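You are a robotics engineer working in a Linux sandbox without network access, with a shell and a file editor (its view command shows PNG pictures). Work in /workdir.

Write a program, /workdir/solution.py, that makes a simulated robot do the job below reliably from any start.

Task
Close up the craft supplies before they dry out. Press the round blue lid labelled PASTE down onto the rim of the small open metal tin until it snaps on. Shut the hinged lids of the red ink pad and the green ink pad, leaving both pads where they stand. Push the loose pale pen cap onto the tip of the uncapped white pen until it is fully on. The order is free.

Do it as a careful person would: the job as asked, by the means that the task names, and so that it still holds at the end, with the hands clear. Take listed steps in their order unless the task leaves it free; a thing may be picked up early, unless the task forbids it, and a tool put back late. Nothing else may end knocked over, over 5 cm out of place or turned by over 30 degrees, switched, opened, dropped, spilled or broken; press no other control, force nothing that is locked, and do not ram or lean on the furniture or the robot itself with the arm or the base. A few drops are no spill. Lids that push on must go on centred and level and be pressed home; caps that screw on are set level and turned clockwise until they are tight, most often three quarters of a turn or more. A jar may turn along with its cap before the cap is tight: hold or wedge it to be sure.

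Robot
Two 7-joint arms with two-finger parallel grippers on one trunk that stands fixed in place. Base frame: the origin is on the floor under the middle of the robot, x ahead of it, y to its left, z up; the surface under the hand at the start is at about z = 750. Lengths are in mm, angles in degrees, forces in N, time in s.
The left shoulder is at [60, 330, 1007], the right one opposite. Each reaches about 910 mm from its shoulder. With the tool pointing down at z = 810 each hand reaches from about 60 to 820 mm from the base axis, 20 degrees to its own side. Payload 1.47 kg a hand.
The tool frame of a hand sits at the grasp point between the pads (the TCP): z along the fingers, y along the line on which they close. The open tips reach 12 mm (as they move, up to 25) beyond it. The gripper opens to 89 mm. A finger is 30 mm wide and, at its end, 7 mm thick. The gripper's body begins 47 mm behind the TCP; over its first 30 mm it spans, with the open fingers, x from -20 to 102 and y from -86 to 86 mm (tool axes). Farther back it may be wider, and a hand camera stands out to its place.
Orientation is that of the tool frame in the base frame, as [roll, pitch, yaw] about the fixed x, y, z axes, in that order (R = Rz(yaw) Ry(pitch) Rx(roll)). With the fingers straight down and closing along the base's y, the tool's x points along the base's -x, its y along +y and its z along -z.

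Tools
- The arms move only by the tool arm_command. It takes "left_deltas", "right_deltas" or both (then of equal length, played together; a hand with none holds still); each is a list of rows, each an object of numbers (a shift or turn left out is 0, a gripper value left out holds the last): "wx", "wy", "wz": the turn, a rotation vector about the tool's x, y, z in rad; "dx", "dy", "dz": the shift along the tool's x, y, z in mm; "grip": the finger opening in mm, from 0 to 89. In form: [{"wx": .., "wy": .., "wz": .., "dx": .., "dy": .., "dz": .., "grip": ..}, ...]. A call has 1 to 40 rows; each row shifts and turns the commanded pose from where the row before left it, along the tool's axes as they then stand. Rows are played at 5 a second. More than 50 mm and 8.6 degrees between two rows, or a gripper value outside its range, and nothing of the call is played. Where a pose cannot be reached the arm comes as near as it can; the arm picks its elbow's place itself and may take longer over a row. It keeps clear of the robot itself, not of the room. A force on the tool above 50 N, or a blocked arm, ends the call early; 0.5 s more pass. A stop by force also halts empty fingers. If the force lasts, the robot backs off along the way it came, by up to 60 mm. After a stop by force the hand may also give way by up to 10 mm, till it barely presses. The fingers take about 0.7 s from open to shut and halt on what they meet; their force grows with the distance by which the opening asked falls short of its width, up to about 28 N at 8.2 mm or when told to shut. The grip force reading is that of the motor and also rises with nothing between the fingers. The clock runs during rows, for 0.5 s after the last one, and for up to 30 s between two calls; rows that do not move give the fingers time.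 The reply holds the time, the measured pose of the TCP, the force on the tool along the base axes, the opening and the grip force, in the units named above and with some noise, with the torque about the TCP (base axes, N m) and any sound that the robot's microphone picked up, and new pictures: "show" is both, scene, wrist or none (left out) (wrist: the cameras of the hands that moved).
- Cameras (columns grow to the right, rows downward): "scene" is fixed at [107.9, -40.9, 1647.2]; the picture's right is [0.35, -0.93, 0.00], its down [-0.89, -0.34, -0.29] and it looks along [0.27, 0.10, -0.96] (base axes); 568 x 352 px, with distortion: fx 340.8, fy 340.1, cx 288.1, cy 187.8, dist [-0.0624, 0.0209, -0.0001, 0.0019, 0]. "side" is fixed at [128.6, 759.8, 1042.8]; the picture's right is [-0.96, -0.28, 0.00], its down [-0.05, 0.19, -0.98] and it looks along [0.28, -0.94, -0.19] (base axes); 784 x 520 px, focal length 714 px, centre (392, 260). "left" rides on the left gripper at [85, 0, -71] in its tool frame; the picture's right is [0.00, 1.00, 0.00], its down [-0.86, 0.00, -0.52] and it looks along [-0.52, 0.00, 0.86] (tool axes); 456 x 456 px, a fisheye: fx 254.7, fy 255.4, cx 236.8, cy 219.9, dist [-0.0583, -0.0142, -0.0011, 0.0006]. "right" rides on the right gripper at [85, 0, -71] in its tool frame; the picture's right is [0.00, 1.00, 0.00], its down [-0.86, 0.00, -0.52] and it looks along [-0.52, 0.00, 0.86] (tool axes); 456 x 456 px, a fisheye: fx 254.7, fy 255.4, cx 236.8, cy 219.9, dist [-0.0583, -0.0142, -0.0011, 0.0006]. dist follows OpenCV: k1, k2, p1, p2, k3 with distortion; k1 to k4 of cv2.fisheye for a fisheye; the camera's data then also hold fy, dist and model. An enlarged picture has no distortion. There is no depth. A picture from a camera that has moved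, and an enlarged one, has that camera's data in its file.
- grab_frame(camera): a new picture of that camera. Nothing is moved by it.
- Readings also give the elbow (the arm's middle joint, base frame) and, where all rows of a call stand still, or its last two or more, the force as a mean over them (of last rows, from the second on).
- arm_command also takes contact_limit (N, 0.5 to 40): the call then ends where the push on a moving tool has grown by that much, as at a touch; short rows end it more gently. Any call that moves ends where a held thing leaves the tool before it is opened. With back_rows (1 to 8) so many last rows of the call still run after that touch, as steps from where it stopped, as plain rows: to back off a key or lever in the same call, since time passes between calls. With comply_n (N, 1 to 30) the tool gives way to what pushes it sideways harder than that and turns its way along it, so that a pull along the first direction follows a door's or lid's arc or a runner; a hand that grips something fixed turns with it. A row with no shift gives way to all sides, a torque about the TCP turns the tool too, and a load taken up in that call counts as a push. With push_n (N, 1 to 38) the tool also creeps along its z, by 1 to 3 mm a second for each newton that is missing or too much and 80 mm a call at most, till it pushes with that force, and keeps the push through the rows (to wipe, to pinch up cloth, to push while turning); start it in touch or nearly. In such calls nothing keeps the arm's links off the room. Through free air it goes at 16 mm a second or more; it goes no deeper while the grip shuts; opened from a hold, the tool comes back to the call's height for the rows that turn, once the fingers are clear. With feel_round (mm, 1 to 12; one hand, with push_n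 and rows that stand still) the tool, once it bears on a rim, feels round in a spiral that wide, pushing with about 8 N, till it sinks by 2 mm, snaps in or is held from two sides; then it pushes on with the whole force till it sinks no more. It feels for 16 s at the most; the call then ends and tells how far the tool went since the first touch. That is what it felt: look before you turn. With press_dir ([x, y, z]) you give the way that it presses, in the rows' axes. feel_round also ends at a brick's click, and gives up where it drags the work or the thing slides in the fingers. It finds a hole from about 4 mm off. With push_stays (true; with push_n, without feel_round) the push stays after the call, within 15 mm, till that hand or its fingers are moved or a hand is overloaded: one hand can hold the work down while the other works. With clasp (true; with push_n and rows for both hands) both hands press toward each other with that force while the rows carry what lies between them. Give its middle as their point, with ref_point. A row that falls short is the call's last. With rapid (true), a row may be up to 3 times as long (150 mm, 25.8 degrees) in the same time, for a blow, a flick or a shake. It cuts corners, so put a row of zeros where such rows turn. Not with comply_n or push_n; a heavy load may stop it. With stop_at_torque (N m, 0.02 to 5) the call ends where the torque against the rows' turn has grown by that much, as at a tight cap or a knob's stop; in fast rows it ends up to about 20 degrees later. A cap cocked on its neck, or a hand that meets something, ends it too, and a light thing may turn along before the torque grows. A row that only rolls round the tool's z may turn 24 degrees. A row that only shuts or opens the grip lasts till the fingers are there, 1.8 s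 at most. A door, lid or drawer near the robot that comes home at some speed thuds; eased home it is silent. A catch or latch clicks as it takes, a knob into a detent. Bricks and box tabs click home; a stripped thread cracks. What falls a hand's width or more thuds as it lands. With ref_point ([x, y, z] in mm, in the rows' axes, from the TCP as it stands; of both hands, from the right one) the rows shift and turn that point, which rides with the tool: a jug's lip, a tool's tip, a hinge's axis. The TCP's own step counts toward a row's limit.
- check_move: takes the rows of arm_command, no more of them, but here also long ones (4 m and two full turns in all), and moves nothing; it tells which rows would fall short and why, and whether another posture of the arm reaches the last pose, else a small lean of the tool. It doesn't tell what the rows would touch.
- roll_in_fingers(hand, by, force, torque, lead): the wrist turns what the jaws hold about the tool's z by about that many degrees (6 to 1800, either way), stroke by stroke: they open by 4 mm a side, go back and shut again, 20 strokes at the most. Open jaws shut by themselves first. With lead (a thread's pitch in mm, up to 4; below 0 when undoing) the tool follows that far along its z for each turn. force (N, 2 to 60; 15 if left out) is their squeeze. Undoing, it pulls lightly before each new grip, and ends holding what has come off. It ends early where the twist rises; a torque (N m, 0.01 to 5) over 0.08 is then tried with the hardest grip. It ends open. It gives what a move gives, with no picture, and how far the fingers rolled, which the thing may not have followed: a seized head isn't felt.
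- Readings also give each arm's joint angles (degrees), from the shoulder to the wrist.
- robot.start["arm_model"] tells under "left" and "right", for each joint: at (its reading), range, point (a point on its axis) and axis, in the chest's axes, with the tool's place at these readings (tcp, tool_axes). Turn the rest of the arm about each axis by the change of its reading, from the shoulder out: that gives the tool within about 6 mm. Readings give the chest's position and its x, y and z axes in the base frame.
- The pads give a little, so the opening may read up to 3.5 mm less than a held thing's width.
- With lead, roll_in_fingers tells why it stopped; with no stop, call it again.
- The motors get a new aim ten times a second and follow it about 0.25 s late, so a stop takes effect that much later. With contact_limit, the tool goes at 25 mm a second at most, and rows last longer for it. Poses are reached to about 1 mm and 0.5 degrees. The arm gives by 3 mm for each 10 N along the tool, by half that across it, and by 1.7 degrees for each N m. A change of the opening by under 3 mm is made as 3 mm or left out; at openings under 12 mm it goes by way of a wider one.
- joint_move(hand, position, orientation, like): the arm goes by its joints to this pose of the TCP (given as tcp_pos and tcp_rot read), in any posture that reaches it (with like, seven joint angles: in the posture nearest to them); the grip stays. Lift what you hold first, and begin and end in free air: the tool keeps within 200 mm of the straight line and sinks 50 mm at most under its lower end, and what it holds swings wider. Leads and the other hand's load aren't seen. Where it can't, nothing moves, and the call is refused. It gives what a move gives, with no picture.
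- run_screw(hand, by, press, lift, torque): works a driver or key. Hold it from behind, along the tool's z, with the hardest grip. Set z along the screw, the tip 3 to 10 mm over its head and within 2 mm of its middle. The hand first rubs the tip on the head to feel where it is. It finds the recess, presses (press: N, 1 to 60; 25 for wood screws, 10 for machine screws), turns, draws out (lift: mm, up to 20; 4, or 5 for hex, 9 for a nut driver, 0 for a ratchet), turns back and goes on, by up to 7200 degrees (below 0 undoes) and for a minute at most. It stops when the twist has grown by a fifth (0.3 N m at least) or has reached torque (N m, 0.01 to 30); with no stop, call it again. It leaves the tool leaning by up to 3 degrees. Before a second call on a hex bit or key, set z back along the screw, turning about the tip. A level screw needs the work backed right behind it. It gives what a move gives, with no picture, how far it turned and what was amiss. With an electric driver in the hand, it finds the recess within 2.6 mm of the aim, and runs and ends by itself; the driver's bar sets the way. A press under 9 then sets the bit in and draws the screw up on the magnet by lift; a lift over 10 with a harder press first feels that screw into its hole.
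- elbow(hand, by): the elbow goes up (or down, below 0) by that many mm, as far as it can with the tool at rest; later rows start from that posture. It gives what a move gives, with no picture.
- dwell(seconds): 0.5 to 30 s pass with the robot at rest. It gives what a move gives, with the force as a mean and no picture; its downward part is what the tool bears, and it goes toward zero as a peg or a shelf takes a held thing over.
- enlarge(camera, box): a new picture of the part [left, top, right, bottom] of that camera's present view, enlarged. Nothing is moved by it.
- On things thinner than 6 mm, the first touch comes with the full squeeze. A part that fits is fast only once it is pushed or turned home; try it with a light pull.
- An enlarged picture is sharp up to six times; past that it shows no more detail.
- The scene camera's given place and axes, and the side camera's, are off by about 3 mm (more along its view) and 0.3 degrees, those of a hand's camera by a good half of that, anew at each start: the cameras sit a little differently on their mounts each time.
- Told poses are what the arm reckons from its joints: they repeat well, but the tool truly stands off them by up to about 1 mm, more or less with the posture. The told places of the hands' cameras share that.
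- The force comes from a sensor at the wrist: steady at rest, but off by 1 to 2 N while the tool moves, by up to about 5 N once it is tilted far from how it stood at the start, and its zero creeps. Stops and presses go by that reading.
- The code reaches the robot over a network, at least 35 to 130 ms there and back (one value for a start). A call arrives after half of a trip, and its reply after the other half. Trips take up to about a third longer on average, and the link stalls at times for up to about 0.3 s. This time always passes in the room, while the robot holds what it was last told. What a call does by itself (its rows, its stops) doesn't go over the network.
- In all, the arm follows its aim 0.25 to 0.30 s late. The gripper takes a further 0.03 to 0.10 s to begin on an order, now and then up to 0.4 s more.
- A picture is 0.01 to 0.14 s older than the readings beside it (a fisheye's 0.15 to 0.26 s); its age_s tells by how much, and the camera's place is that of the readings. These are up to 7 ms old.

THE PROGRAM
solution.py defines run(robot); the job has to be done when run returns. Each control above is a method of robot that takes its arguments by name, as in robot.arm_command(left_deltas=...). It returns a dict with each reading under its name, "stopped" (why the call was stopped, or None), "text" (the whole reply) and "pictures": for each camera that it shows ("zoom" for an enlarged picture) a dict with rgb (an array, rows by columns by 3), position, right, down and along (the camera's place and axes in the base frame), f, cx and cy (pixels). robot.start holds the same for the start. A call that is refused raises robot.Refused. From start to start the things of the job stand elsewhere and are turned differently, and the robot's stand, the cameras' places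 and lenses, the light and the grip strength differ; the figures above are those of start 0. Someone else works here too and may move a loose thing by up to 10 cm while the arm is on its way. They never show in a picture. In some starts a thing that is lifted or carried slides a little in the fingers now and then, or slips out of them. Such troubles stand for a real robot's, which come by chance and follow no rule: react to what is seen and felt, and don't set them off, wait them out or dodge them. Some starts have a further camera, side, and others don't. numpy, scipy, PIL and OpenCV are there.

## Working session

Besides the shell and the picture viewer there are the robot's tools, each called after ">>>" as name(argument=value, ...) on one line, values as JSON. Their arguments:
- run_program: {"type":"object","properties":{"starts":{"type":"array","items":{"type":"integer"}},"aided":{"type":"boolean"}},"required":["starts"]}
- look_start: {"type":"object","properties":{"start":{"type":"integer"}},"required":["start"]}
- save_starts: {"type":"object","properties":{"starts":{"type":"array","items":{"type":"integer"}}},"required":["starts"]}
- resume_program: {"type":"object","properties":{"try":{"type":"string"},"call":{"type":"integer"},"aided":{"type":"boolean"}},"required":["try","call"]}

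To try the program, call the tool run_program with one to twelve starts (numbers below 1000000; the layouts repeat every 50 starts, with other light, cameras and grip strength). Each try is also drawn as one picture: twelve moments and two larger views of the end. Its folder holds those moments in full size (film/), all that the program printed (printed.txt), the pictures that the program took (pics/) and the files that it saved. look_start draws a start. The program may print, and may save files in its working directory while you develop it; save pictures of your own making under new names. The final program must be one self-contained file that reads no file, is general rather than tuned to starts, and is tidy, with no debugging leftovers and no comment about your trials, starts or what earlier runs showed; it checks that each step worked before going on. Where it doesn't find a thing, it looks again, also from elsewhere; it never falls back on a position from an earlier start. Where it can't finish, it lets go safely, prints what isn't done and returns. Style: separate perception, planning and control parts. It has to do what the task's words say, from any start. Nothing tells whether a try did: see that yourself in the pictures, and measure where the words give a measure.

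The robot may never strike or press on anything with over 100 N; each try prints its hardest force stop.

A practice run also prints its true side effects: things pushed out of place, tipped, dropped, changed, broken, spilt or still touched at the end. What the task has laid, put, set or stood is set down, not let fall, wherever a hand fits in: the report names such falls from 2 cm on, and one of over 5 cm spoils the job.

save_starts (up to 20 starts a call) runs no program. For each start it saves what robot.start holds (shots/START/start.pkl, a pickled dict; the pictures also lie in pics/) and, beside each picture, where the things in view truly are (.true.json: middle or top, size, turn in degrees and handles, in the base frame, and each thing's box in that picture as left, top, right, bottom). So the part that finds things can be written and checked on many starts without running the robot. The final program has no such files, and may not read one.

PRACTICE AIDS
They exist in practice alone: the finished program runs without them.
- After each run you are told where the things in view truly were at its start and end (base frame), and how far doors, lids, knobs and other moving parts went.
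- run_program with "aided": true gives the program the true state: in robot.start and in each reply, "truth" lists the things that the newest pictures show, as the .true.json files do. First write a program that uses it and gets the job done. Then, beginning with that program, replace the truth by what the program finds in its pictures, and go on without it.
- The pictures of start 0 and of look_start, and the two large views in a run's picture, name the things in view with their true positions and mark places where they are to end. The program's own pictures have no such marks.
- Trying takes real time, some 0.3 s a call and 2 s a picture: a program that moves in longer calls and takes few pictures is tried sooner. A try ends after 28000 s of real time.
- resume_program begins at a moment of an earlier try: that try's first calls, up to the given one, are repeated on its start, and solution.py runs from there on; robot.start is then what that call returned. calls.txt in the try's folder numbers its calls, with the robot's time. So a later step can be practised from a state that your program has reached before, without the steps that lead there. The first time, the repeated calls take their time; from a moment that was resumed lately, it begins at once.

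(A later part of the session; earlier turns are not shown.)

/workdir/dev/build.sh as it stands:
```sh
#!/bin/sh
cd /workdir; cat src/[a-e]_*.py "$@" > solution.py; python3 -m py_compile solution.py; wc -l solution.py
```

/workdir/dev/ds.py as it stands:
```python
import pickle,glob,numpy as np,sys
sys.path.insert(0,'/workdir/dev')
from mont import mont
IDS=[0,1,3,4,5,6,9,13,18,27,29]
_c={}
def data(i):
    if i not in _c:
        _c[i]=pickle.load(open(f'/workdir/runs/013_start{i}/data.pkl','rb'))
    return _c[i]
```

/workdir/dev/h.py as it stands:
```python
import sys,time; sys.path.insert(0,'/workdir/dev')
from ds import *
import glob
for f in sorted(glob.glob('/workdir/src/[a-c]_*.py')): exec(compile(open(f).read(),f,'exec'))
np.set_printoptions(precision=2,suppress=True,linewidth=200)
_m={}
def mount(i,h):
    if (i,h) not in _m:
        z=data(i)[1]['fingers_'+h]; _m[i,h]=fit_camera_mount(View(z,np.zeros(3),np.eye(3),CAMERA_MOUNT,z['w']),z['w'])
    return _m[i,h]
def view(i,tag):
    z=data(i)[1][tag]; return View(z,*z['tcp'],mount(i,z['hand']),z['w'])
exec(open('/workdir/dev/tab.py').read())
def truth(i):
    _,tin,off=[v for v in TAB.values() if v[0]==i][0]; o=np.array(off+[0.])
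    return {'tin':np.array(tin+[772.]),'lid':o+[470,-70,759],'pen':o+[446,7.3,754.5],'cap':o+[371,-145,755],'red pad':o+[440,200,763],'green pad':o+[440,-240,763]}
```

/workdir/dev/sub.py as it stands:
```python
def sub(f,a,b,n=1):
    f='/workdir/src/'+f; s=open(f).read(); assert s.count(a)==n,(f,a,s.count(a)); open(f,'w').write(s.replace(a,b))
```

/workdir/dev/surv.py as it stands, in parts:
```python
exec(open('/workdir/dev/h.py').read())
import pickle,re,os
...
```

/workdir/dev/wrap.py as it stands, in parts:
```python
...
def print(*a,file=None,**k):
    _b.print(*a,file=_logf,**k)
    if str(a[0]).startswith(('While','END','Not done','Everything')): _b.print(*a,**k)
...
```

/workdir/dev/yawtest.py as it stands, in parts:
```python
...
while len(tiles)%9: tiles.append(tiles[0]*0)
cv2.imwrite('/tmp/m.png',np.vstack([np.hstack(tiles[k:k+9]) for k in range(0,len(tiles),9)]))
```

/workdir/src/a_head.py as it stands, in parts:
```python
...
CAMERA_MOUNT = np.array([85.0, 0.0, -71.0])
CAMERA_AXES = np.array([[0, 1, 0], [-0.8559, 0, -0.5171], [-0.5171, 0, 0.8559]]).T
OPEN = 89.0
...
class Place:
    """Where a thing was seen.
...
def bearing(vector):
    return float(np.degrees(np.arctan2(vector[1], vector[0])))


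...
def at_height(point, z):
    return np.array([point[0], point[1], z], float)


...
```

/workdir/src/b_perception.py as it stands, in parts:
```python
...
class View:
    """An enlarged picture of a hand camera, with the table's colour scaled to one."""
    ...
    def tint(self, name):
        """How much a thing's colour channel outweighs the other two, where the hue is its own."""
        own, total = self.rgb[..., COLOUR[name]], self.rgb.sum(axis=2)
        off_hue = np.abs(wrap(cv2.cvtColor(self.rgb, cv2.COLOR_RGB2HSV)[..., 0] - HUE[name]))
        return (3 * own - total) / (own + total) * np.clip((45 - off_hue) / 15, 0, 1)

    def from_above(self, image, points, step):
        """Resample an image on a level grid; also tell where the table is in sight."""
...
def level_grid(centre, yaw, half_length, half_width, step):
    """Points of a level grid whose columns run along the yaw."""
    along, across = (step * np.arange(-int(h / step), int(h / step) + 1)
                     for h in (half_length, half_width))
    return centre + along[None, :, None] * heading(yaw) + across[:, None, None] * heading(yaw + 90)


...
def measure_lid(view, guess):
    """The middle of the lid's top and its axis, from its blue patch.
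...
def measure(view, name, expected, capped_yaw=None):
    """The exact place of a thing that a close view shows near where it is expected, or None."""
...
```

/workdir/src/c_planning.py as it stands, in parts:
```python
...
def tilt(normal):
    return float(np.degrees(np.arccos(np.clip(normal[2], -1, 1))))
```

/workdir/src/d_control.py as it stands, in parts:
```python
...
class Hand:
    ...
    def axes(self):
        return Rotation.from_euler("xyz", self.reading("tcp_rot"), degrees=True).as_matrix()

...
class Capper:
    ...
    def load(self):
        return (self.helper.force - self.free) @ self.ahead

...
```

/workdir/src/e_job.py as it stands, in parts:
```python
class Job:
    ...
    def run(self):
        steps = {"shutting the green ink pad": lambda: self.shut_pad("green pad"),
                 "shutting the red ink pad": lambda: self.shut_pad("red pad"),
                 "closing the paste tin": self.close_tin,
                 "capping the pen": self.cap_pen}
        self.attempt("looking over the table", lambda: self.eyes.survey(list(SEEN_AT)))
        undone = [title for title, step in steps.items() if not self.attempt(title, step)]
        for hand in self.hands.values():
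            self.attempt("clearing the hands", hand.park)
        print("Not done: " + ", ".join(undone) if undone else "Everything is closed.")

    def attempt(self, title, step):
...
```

>>> run_program(starts=[113,117])

```text
start 113: the program ran to its end; ended at 343 s after 202 calls; force stops 0; side effects: none; picture: runs/035_start113/film.png
truly, at the start (base frame, mm): paste tin middle [269.0, 2.0, 761.0], turned 146.0 degrees; lid of the red ink pad middle [429.0, 150.0, 789.0], turned to 95.0 degrees (shut 0.0, open 125.0); lid of the green ink pad middle [429.0, -290.0, 789.0], turned to 95.0 degrees (shut 0.0, open 125.0); white pen middle [396.0, -42.0, 754.0], turned -102.0 degrees; scrap of backing paper middle [560.0, -380.0, 751.0], its own corners [[544.0, -355.0, 752.0], [531.0, -373.0, 752.0], [576.0, -405.0, 753.0], [589.0, -387.0, 753.0]], 100% lying open; scrap of backing paper middle [535.0, -335.0, 751.0], its own corners [[515.0, -319.0, 752.0], [524.0, -358.0, 752.0], [555.0, -351.0, 751.0], [546.0, -312.0, 751.0]], 100% lying open; robin sticker middle [615.0, -291.0, 753.0], its own corners [[603.0, -281.0, 753.0], [604.0, -308.0, 753.0], [625.0, -305.0, 753.0], [625.0, -277.0, 753.0]], 100% lying open; buy gifts sticker middle [567.0, -262.0, 753.0], its own corners [[566.0, -250.0, 753.0], [555.0, -279.0, 753.0], [568.0, -275.0, 753.0], [580.0, -245.0, 753.0]], 100% lying open; fir tree sticker middle [654.0, -310.0, 753.0], its own corners [[640.0, -297.0, 753.0], [639.0, -316.0, 753.0], [666.0, -323.0, 753.0], [666.0, -306.0, 753.0]], 100% lying open; sticker palette board middle [624.0, -271.0, 751.0], turned -117.0 degrees; bake cookies sticker middle [604.0, -238.0, 753.0], its own corners [[604.0, -224.0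, 753.0], [590.0, -259.0, 753.0], [604.0, -253.0, 753.0], [618.0, -218.0, 753.0]], 100% lying open; holly sticker middle [636.0, -250.0, 753.0], its own corners [[627.0, -243.0, 753.0], [631.0, -266.0, 753.0], [640.0, -264.0, 753.0], [646.0, -237.0, 753.0]], 100% lying open; wrap presents sticker middle [675.0, -269.0, 753.0], its own corners [[665.0, -258.0, 753.0], [663.0, -279.0, 753.0], [684.0, -281.0, 753.0], [686.0, -260.0, 753.0]], 100% lying open; green ink pad middle [390.0, -290.0, 756.0], turned -90.0 degrees; red ink pad middle [390.0, 150.0, 756.0], turned -90.0 degrees; leaf sticker middle [580.0, 151.0, 771.0], its own corners [[573.0, 165.0, 771.0], [573.0, 147.0, 770.0], [587.0, 137.0, 771.0], [586.0, 154.0, 771.0]], 100% lying open
truly, at the end (base frame, mm): paste tin middle [268.0, 2.0, 761.0], turned 146.0 degrees; lid of the red ink pad middle [389.0, 150.0, 765.0], turned to -0.0 degrees (shut 0.0, open 125.0); lid of the green ink pad middle [390.0, -290.0, 765.0], turned to -0.0 degrees (shut 0.0, open 125.0); white pen middle [407.0, -40.0, 755.0], turned -108.0 degrees; green ink pad middle [390.0, -290.0, 756.0], turned -90.0 degrees; scrap of backing paper middle [535.0, -335.0, 751.0], its own corners [[515.0, -319.0, 752.0], [524.0, -358.0, 752.0], [555.0, -351.0, 751.0], [546.0, -312.0, 751.0]], 100% lying open; scrap of backing paper middle [560.0, -380.0, 751.0], its own corners [[544.0, -355.0, 752.0], [531.0, -373.0, 752.0], [576.0, -405.0, 753.0], [589.0, -387.0, 753.0]], 100% lying open; cover of the dark sticker book middle [608.0, 347.0, 760.0], turned to -0.0 degrees (shut 0.0, open 183.0); buy gifts sticker middle [567.0, -262.0, 753.0], its own corners [[566.0, -250.0, 753.0], [555.0, -279.0, 753.0], [568.0, -275.0, 753.0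], [580.0, -245.0, 753.0]], 100% lying open; dark sticker book middle [609.0, 346.0, 755.0], turned -57.0 degrees; red gift tag middle [570.0, 550.0, 751.0], turned -82.0 degrees; red ink pad middle [389.0, 150.0, 756.0], turned -90.0 degrees; robin sticker middle [615.0, -291.0, 753.0], its own corners [[603.0, -281.0, 753.0], [604.0, -308.0, 753.0], [625.0, -305.0, 753.0], [625.0, -277.0, 753.0]], 100% lying open; orange flower sticker middle [577.0, 194.0, 771.0], its own corners [[564.0, 202.0, 771.0], [562.0, 189.0, 771.0], [588.0, 186.0, 771.0], [586.0, 204.0, 771.0]], 100% lying open; bake cookies sticker middle [604.0, -238.0, 753.0], its own corners [[604.0, -224.0, 753.0], [590.0, -259.0, 753.0], [604.0, -253.0, 753.0], [618.0, -218.0, 753.0]], 100% lying open; sticker palette board middle [624.0, -271.0, 751.0], turned -117.0 degrees
truly, parts that move: lid of the red ink pad turns from 0 (shut) to 125 (open) degrees: 95 at the start, -0 to 95 on the way, -0 at the end; lid of the green ink pad turns from 0 (shut) to 125 (open) degrees: 95 at the start, -0 to 95 on the way, -0 at the end; cover of the dark sticker book turns from 0 (shut) to 183 (open) degrees: -0 at the start, -0 to -0 on the way, -0 at the end; planner cover turns from 0 (shut) to 178 (open) degrees: -0 at the start, -0 to -0 on the way, -0 at the end
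Everything is closed.

start 117: the program ran to its end; ended at 285 s after 186 calls; force stops 0; side effects: none; picture: runs/035_start117/film.png
truly, at the start (base frame, mm): paste tin middle [393.0, 82.0, 761.0], turned -170.0 degrees; lid of the red ink pad middle [429.0, 200.0, 789.0], turned to 95.0 degrees (shut 0.0, open 125.0); lid of the green ink pad middle [428.0, -240.0, 789.0], turned to 95.0 degrees (shut 0.0, open 125.0); white pen middle [396.0, 8.0, 754.0], turned -102.0 degrees; red ink pad middle [390.0, 200.0, 756.0], turned -90.0 degrees; leaf sticker middle [580.0, 201.0, 771.0], its own corners [[573.0, 214.0, 771.0], [573.0, 197.0, 770.0], [587.0, 187.0, 771.0], [586.0, 204.0, 771.0]], 100% lying open; orange flower sticker middle [577.0, 244.0, 771.0], its own corners [[564.0, 252.0, 771.0], [562.0, 239.0, 771.0], [588.0, 235.0, 771.0], [586.0, 254.0, 771.0]], 100% lying open; pink flower sticker middle [599.0, 175.0, 771.0], its own corners [[591.0, 188.0, 771.0], [587.0, 168.0, 770.0], [607.0, 163.0, 771.0], [610.0, 183.0, 771.0]], 100% lying open; green ink pad middle [390.0, -240.0, 756.0], turned -90.0 degrees; amber flower sticker middle [608.0, 217.0, 771.0], its own corners [[598.0, 229.0, 771.0], [596.0, 208.0, 771.0], [622.0, 211.0, 772.0], [619.0, 226.0, 772.0]], 100% lying open; olive sprig sticker middle [613.0, 259.0, 772.0], its own corners [[605.0, 273.0, 772.0], [603.0, 244.0, 772.0], [620.0, 248.0, 772.0], [624.0, 273.0, 772.0]], 100% lying open; leaf sticker middle [638.0, 190.0, 772.0], its own corners [[632.0, 199.0, 772.0], [631.0, 176.0, 771.0], [643.0, 182.0, 772.0], [644.0, 203.0, 772.0]], 100% lying open; white pen cap middle [321.0, -145.0, 755.0], turned -180.0 degrees; flower sticker book middle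 [634.0, 234.0, 761.0], turned -59.0 degrees; green elastic of the sticker book middle [641.0, 152.0, 755.0], its own corners [[615.0, 142.0, 751.0], [619.0, 130.0, 751.0], [634.0, 138.0, 752.0], [678.0, 183.0, 759.0]], 61% lying open; amber flower sticker middle [640.0, 286.0, 773.0], its own corners [[630.0, 296.0, 773.0], [630.0, 276.0, 772.0], [650.0, 276.0, 773.0], [655.0, 290.0, 773.0]], 100% lying open
truly, at the end (base frame, mm): paste tin middle [393.0, 83.0, 761.0], turned -170.0 degrees; lid of the red ink pad middle [388.0, 199.0, 765.0], turned to -0.0 degrees (shut 0.0, open 125.0); lid of the green ink pad middle [389.0, -240.0, 765.0], turned to -0.0 degrees (shut 0.0, open 125.0); white pen middle [388.0, 8.0, 755.0], turned 78.0 degrees; green ink pad middle [389.0, -240.0, 756.0], turned -90.0 degrees; scrap of backing paper middle [560.0, -330.0, 751.0], its own corners [[544.0, -305.0, 752.0], [531.0, -323.0, 752.0], [576.0, -355.0, 753.0], [589.0, -337.0, 753.0]], 100% lying open; scrap of backing paper middle [535.0, -285.0, 751.0], its own corners [[515.0, -269.0, 752.0], [523.0, -308.0, 752.0], [555.0, -301.0, 751.0], [546.0, -262.0, 751.0]], 100% lying open; red ink pad middle [388.0, 199.0, 756.0], turned -90.0 degrees; cover of the dark sticker book middle [609.0, 397.0, 760.0], turned to -0.0 degrees (shut 0.0, open 183.0); dark sticker book middle [609.0, 396.0, 755.0], turned -57.0 degrees; orange flower sticker middle [577.0, 244.0, 771.0], its own corners [[564.0, 252.0, 771.0], [562.0, 239.0, 771.0], [588.0, 235.0, 771.0], [586.0, 254.0, 771.0]], 100% lying open; olive sprig sticker middle [613.0, 259.0, 772.0], its own corners [[605.0, 273.0, 772.0], [603.0, 244.0, 772.0], [620.0, 248.0, 772.0], [624.0, 273.0, 772.0]], 100% lying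 open; buy gifts sticker middle [567.0, -213.0, 753.0], its own corners [[566.0, -200.0, 753.0], [555.0, -229.0, 753.0], [568.0, -225.0, 753.0], [580.0, -196.0, 753.0]], 100% lying open; leaf sticker middle [580.0, 201.0, 771.0], its own corners [[573.0, 214.0, 771.0], [573.0, 197.0, 770.0], [587.0, 187.0, 771.0], [586.0, 204.0, 771.0]], 100% lying open; amber flower sticker middle [640.0, 286.0, 773.0], its own corners [[630.0, 296.0, 773.0], [630.0, 276.0, 772.0], [650.0, 276.0, 773.0], [655.0, 290.0, 773.0]], 100% lying open; red gift tag middle [570.0, 600.0, 751.0], turned -82.0 degrees
truly, parts that move: lid of the red ink pad turns from 0 (shut) to 125 (open) degrees: 95 at the start, -0 to 95 on the way, -0 at the end; lid of the green ink pad turns from 0 (shut) to 125 (open) degrees: 95 at the start, -0 to 95 on the way, -0 at the end; cover of the dark sticker book turns from 0 (shut) to 183 (open) degrees: -0 at the start, -0 to -0 on the way, -0 at the end
Everything is closed.
```

```bash
cd /workdir && ls runs/035_start113 runs/035_start113/pics | head -70; sed -n '1,6p;28,36p' runs/035_start113/calls.txt | cut -c1-260; grep -c heard runs/035_start113/calls.txt; f=$(ls runs/035_start113/pics/*.json | tail -1); echo $f; head -c 700 $f
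```

```text
runs/035_start113:
calls.txt
film
film.png
pics
printed.txt
solution.py

runs/035_start113/pics:
000_left.json
000_left.png
000_right.json
000_right.png
000_scene.json
000_scene.png
000_side.json
000_side.png
004_zoom.json
004_zoom.png
005_zoom.json
005_zoom.png
007_zoom.json
007_zoom.png
008_zoom.json
008_zoom.png
011_zoom.json
011_zoom.png
015_zoom.json
015_zoom.png
016_zoom.json
016_zoom.png
019_zoom.json
019_zoom.png
021_zoom.json
021_zoom.png
025_zoom.json
025_zoom.png
047_zoom.json
047_zoom.png
049_zoom.json
049_zoom.png
073_zoom.json
073_zoom.png
076_zoom.json
076_zoom.png
081_zoom.json
081_zoom.png
095_zoom.json
095_zoom.png
097_zoom.json
097_zoom.png
099_zoom.json
099_zoom.png
115_zoom.json
115_zoom.png
133_zoom.json
133_zoom.png
138_zoom.json
138_zoom.png
145_zoom.json
145_zoom.png
166_zoom.json
166_zoom.png
170_zoom.json
170_zoom.png
190_zoom.json
190_zoom.png
236_zoom.json
236_zoom.png
1 3.8 s joint_move
2 7.8 s joint_move
3 7.9 s enlarge
4 8.0 s enlarge
5 11.4 s joint_move
6 11.6 s enlarge
28 55.6 s arm_command
29 56.6 s arm_command
30 57.6 s arm_command
31 58.6 s arm_command
32 60.5 s arm_command
33 61.7 s arm_command
34 62.9 s arm_command
35 65.7 s joint_move
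36 67.1 s arm_command
0
runs/035_start113/pics/236_zoom.json
{"position": [479.2, -65.6, 968.9], "right": [-0.3306, -0.9438, -0.0009], "down": [-0.8062, 0.2819, 0.5203], "along": [-0.4908, 0.1728, -0.854], "f": 520.6, "cx": 228.5, "cy": 405.9, "age_s": 0.205}
```

View /workdir/runs/035_start113/film.png

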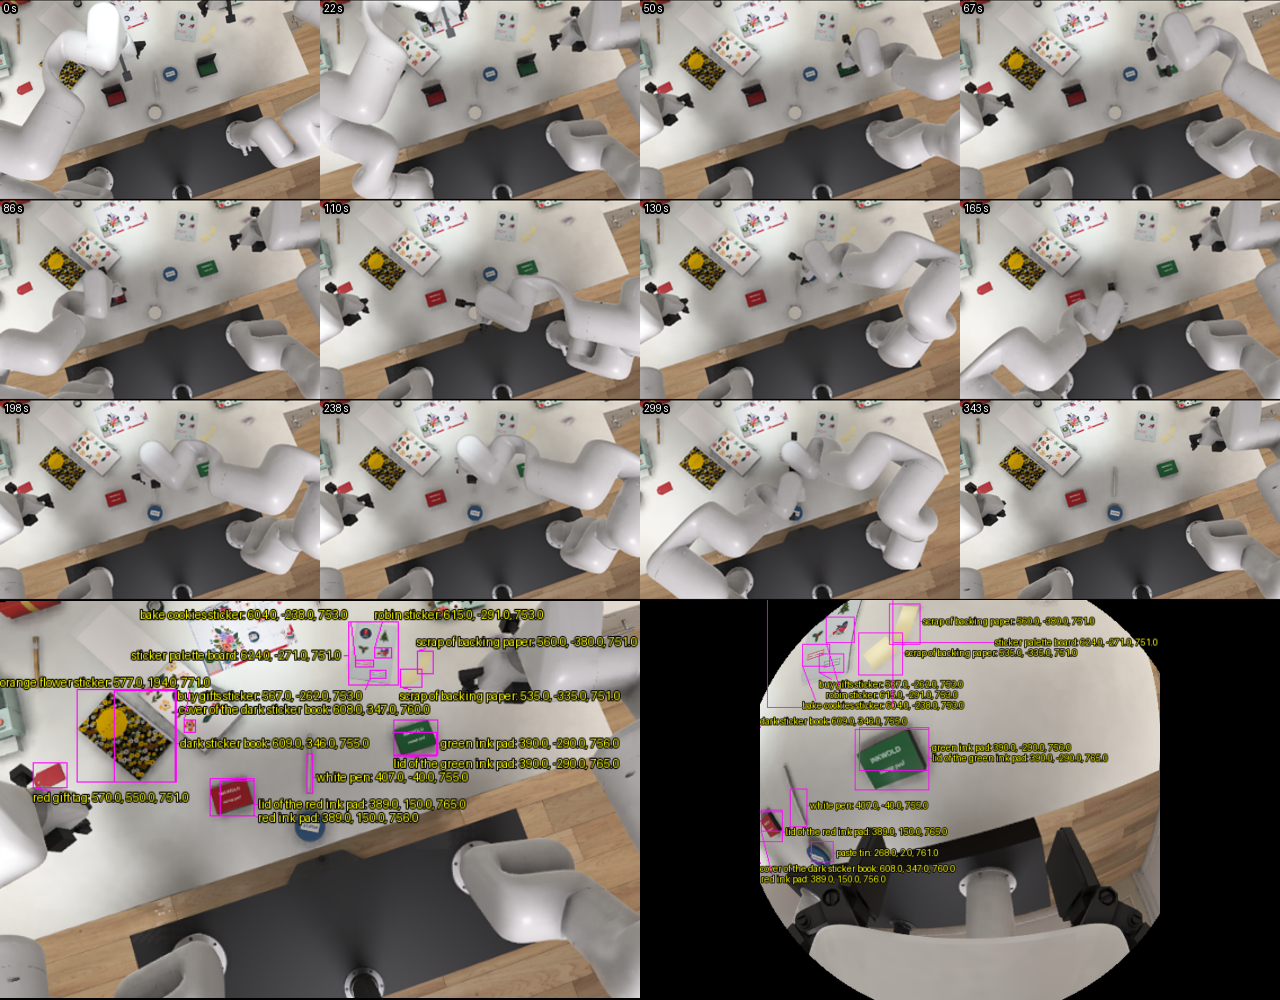

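```bash
cd /workdir && cat > dev/verify.py <<'EOF'
exec(open('/workdir/dev/h.py').read())
import json
def zoom(f):
    j=json.load(open(f[:-3]+'json')); j['rgb']=cv2.imread(f)[...,::-1]
    A=np.array([j['right'],j['down'],j['along']]).T; axes=A@np.linalg.inv(CAMERA_AXES)
    v=View(j,np.array(j['position'])-axes@CAMERA_MOUNT,axes,CAMERA_MOUNT,OPEN); v.raw=j['rgb']; return v
def hit(v,px,z):
    r=v.axes@np.r_[(np.array(px)-v.middle)/v.focal,1]; return v.origin+r*(z-v.origin[2])/r[2]
tiles=[]
for d in sys.argv[1:]:
    fs=sorted(glob.glob(d+'/pics/*_zoom.png'),key=lambda f:int(f.split('/')[-1].split('_')[0])); lids=[]
    for f in fs[9:]:
        v=zoom(f); b=v.tint('lid')>0.11
        if b.mean()>0.1 and v.origin[2]>900:
            y,x=np.nonzero(b); p=measure_lid(v,Place(hit(v,(x.mean(),y.mean()),772)))
            if p: lids.append((v,p))
    (v0,a),(v1,b)=lids[-2:]
    v=zoom(fs[-1]); c=hit(v,np.array(v.grey.shape[::-1])/2*(1,1.15),754.5)
    pen=measure(v,'pen',c,bearing(v.axes[:,2])+180)
    print(d[5:],'lid z %.1f -> %.1f (sank %.1f) tilt %.1f'%(a.centre[2],b.centre[2],a.centre[2]-b.centre[2],tilt(b.normal)),'| cap overlap',pen and round(pen.overlap,1))
    g=level_grid(at_height(pen.centre,756),pen.yaw,90,14,0.3); im=np.clip(v.from_above(v.rgb,g,0.3)[0]*185,0,255).astype(np.uint8)
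    k=im.shape[0]*2; t=np.zeros((k,im.shape[1]+k,3),np.uint8); t[k//4:k//4+im.shape[0],:im.shape[1]]=im; t[:,im.shape[1]:]=cv2.resize(v1.raw,(k,k),interpolation=cv2.INTER_AREA)
    cv2.putText(t,d[5:],(6,24),0,0.6,(255,255,0),1); tiles.append(t)
if len(tiles)%2: tiles.append(0*tiles[0])
cv2.imwrite('/tmp/m.png',np.vstack([np.hstack(tiles[i:i+2]) for i in range(0,len(tiles),2)])[...,::-1])
EOF
python3 dev/verify.py runs/035_start113 runs/035_start117 runs/031_start1 runs/031_start5; grep -h "MEASURE lid" runs/031_start1/log.txt runs/031_start5/log.txt | cut -c1-150
```

```text
035_start113 lid z 777.5 -> 776.6 (sank 1.0) tilt 1.1 | cap overlap 42.5
035_start117 lid z 775.7 -> 774.4 (sank 1.3) tilt 0.3 | cap overlap 42.5
031_start1 lid z 774.7 -> 773.4 (sank 1.3) tilt 0.5 | cap overlap 44.5
031_start5 lid z 774.4 -> 773.5 (sank 0.9) tilt 1.7 | cap overlap 44.0
   v068 MEASURE lid [470.0, -72.0, 757.0] -> [470.0, -70.4, 759.1] y0.0 s1.00 o0 ov0 n[0.3, -0.1]  T[470.0, -70.0, 754.0] y-90.0 t0
   v093 MEASURE lid [351.0, 189.0, 776.0] -> [352.0, 188.7, 776.5] y0.0 s1.00 o0 ov0 n[0.5, 0.0]  T[352.0, 189.0, 772.0] y60.0 t0
   v112 MEASURE lid [352.0, 189.0, 776.0] -> [351.2, 189.9, 775.3] y0.0 s1.00 o0 ov0 n[0.5, 0.1]  T[351.0, 190.0, 771.0] y60.0 t0
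   v065 MEASURE lid [418.0, -69.0, 757.0] -> [420.6, -70.2, 759.2] y0.0 s1.00 o0 ov0 n[0.4, -0.0]  T[420.0, -70.0, 754.0] y-90.0 t0
   v092 MEASURE lid [253.0, 144.0, 776.0] -> [252.7, 144.9, 776.2] y0.0 s1.00 o0 ov0 n[1.8, 0.5]  T[252.0, 145.0, 772.0] y50.0 t0
   v109 MEASURE lid [253.0, 145.0, 776.0] -> [252.4, 144.7, 775.2] y0.0 s1.00 o0 ov0 n[1.6, 0.5]  T[252.0, 145.0, 771.0] y50.0 t0
```

```bash
cd /workdir && cat > /tmp/ed.py <<'EOF'
exec(open('/workdir/dev/sub.py').read())
sub('e_job.py', '''        undone = [title for title, step in steps.items() if not self.attempt(title, step)]
''', '''        undone = []
        for title, step in steps.items():
            if self.attempt(title, step):
                print(f"Done {title} (heard: {', '.join(self.rig.sounds) or 'nothing'}).")
            else:
                undone.append(title)
''')
EOF
python3 /tmp/ed.py && dev/build.sh && cp solution.py /tmp/solution_final_a.py && md5sum solution.py
```

```text
1557 solution.py
c05df5281728a8bd6f8c2a6fc3202a9f  solution.py
```

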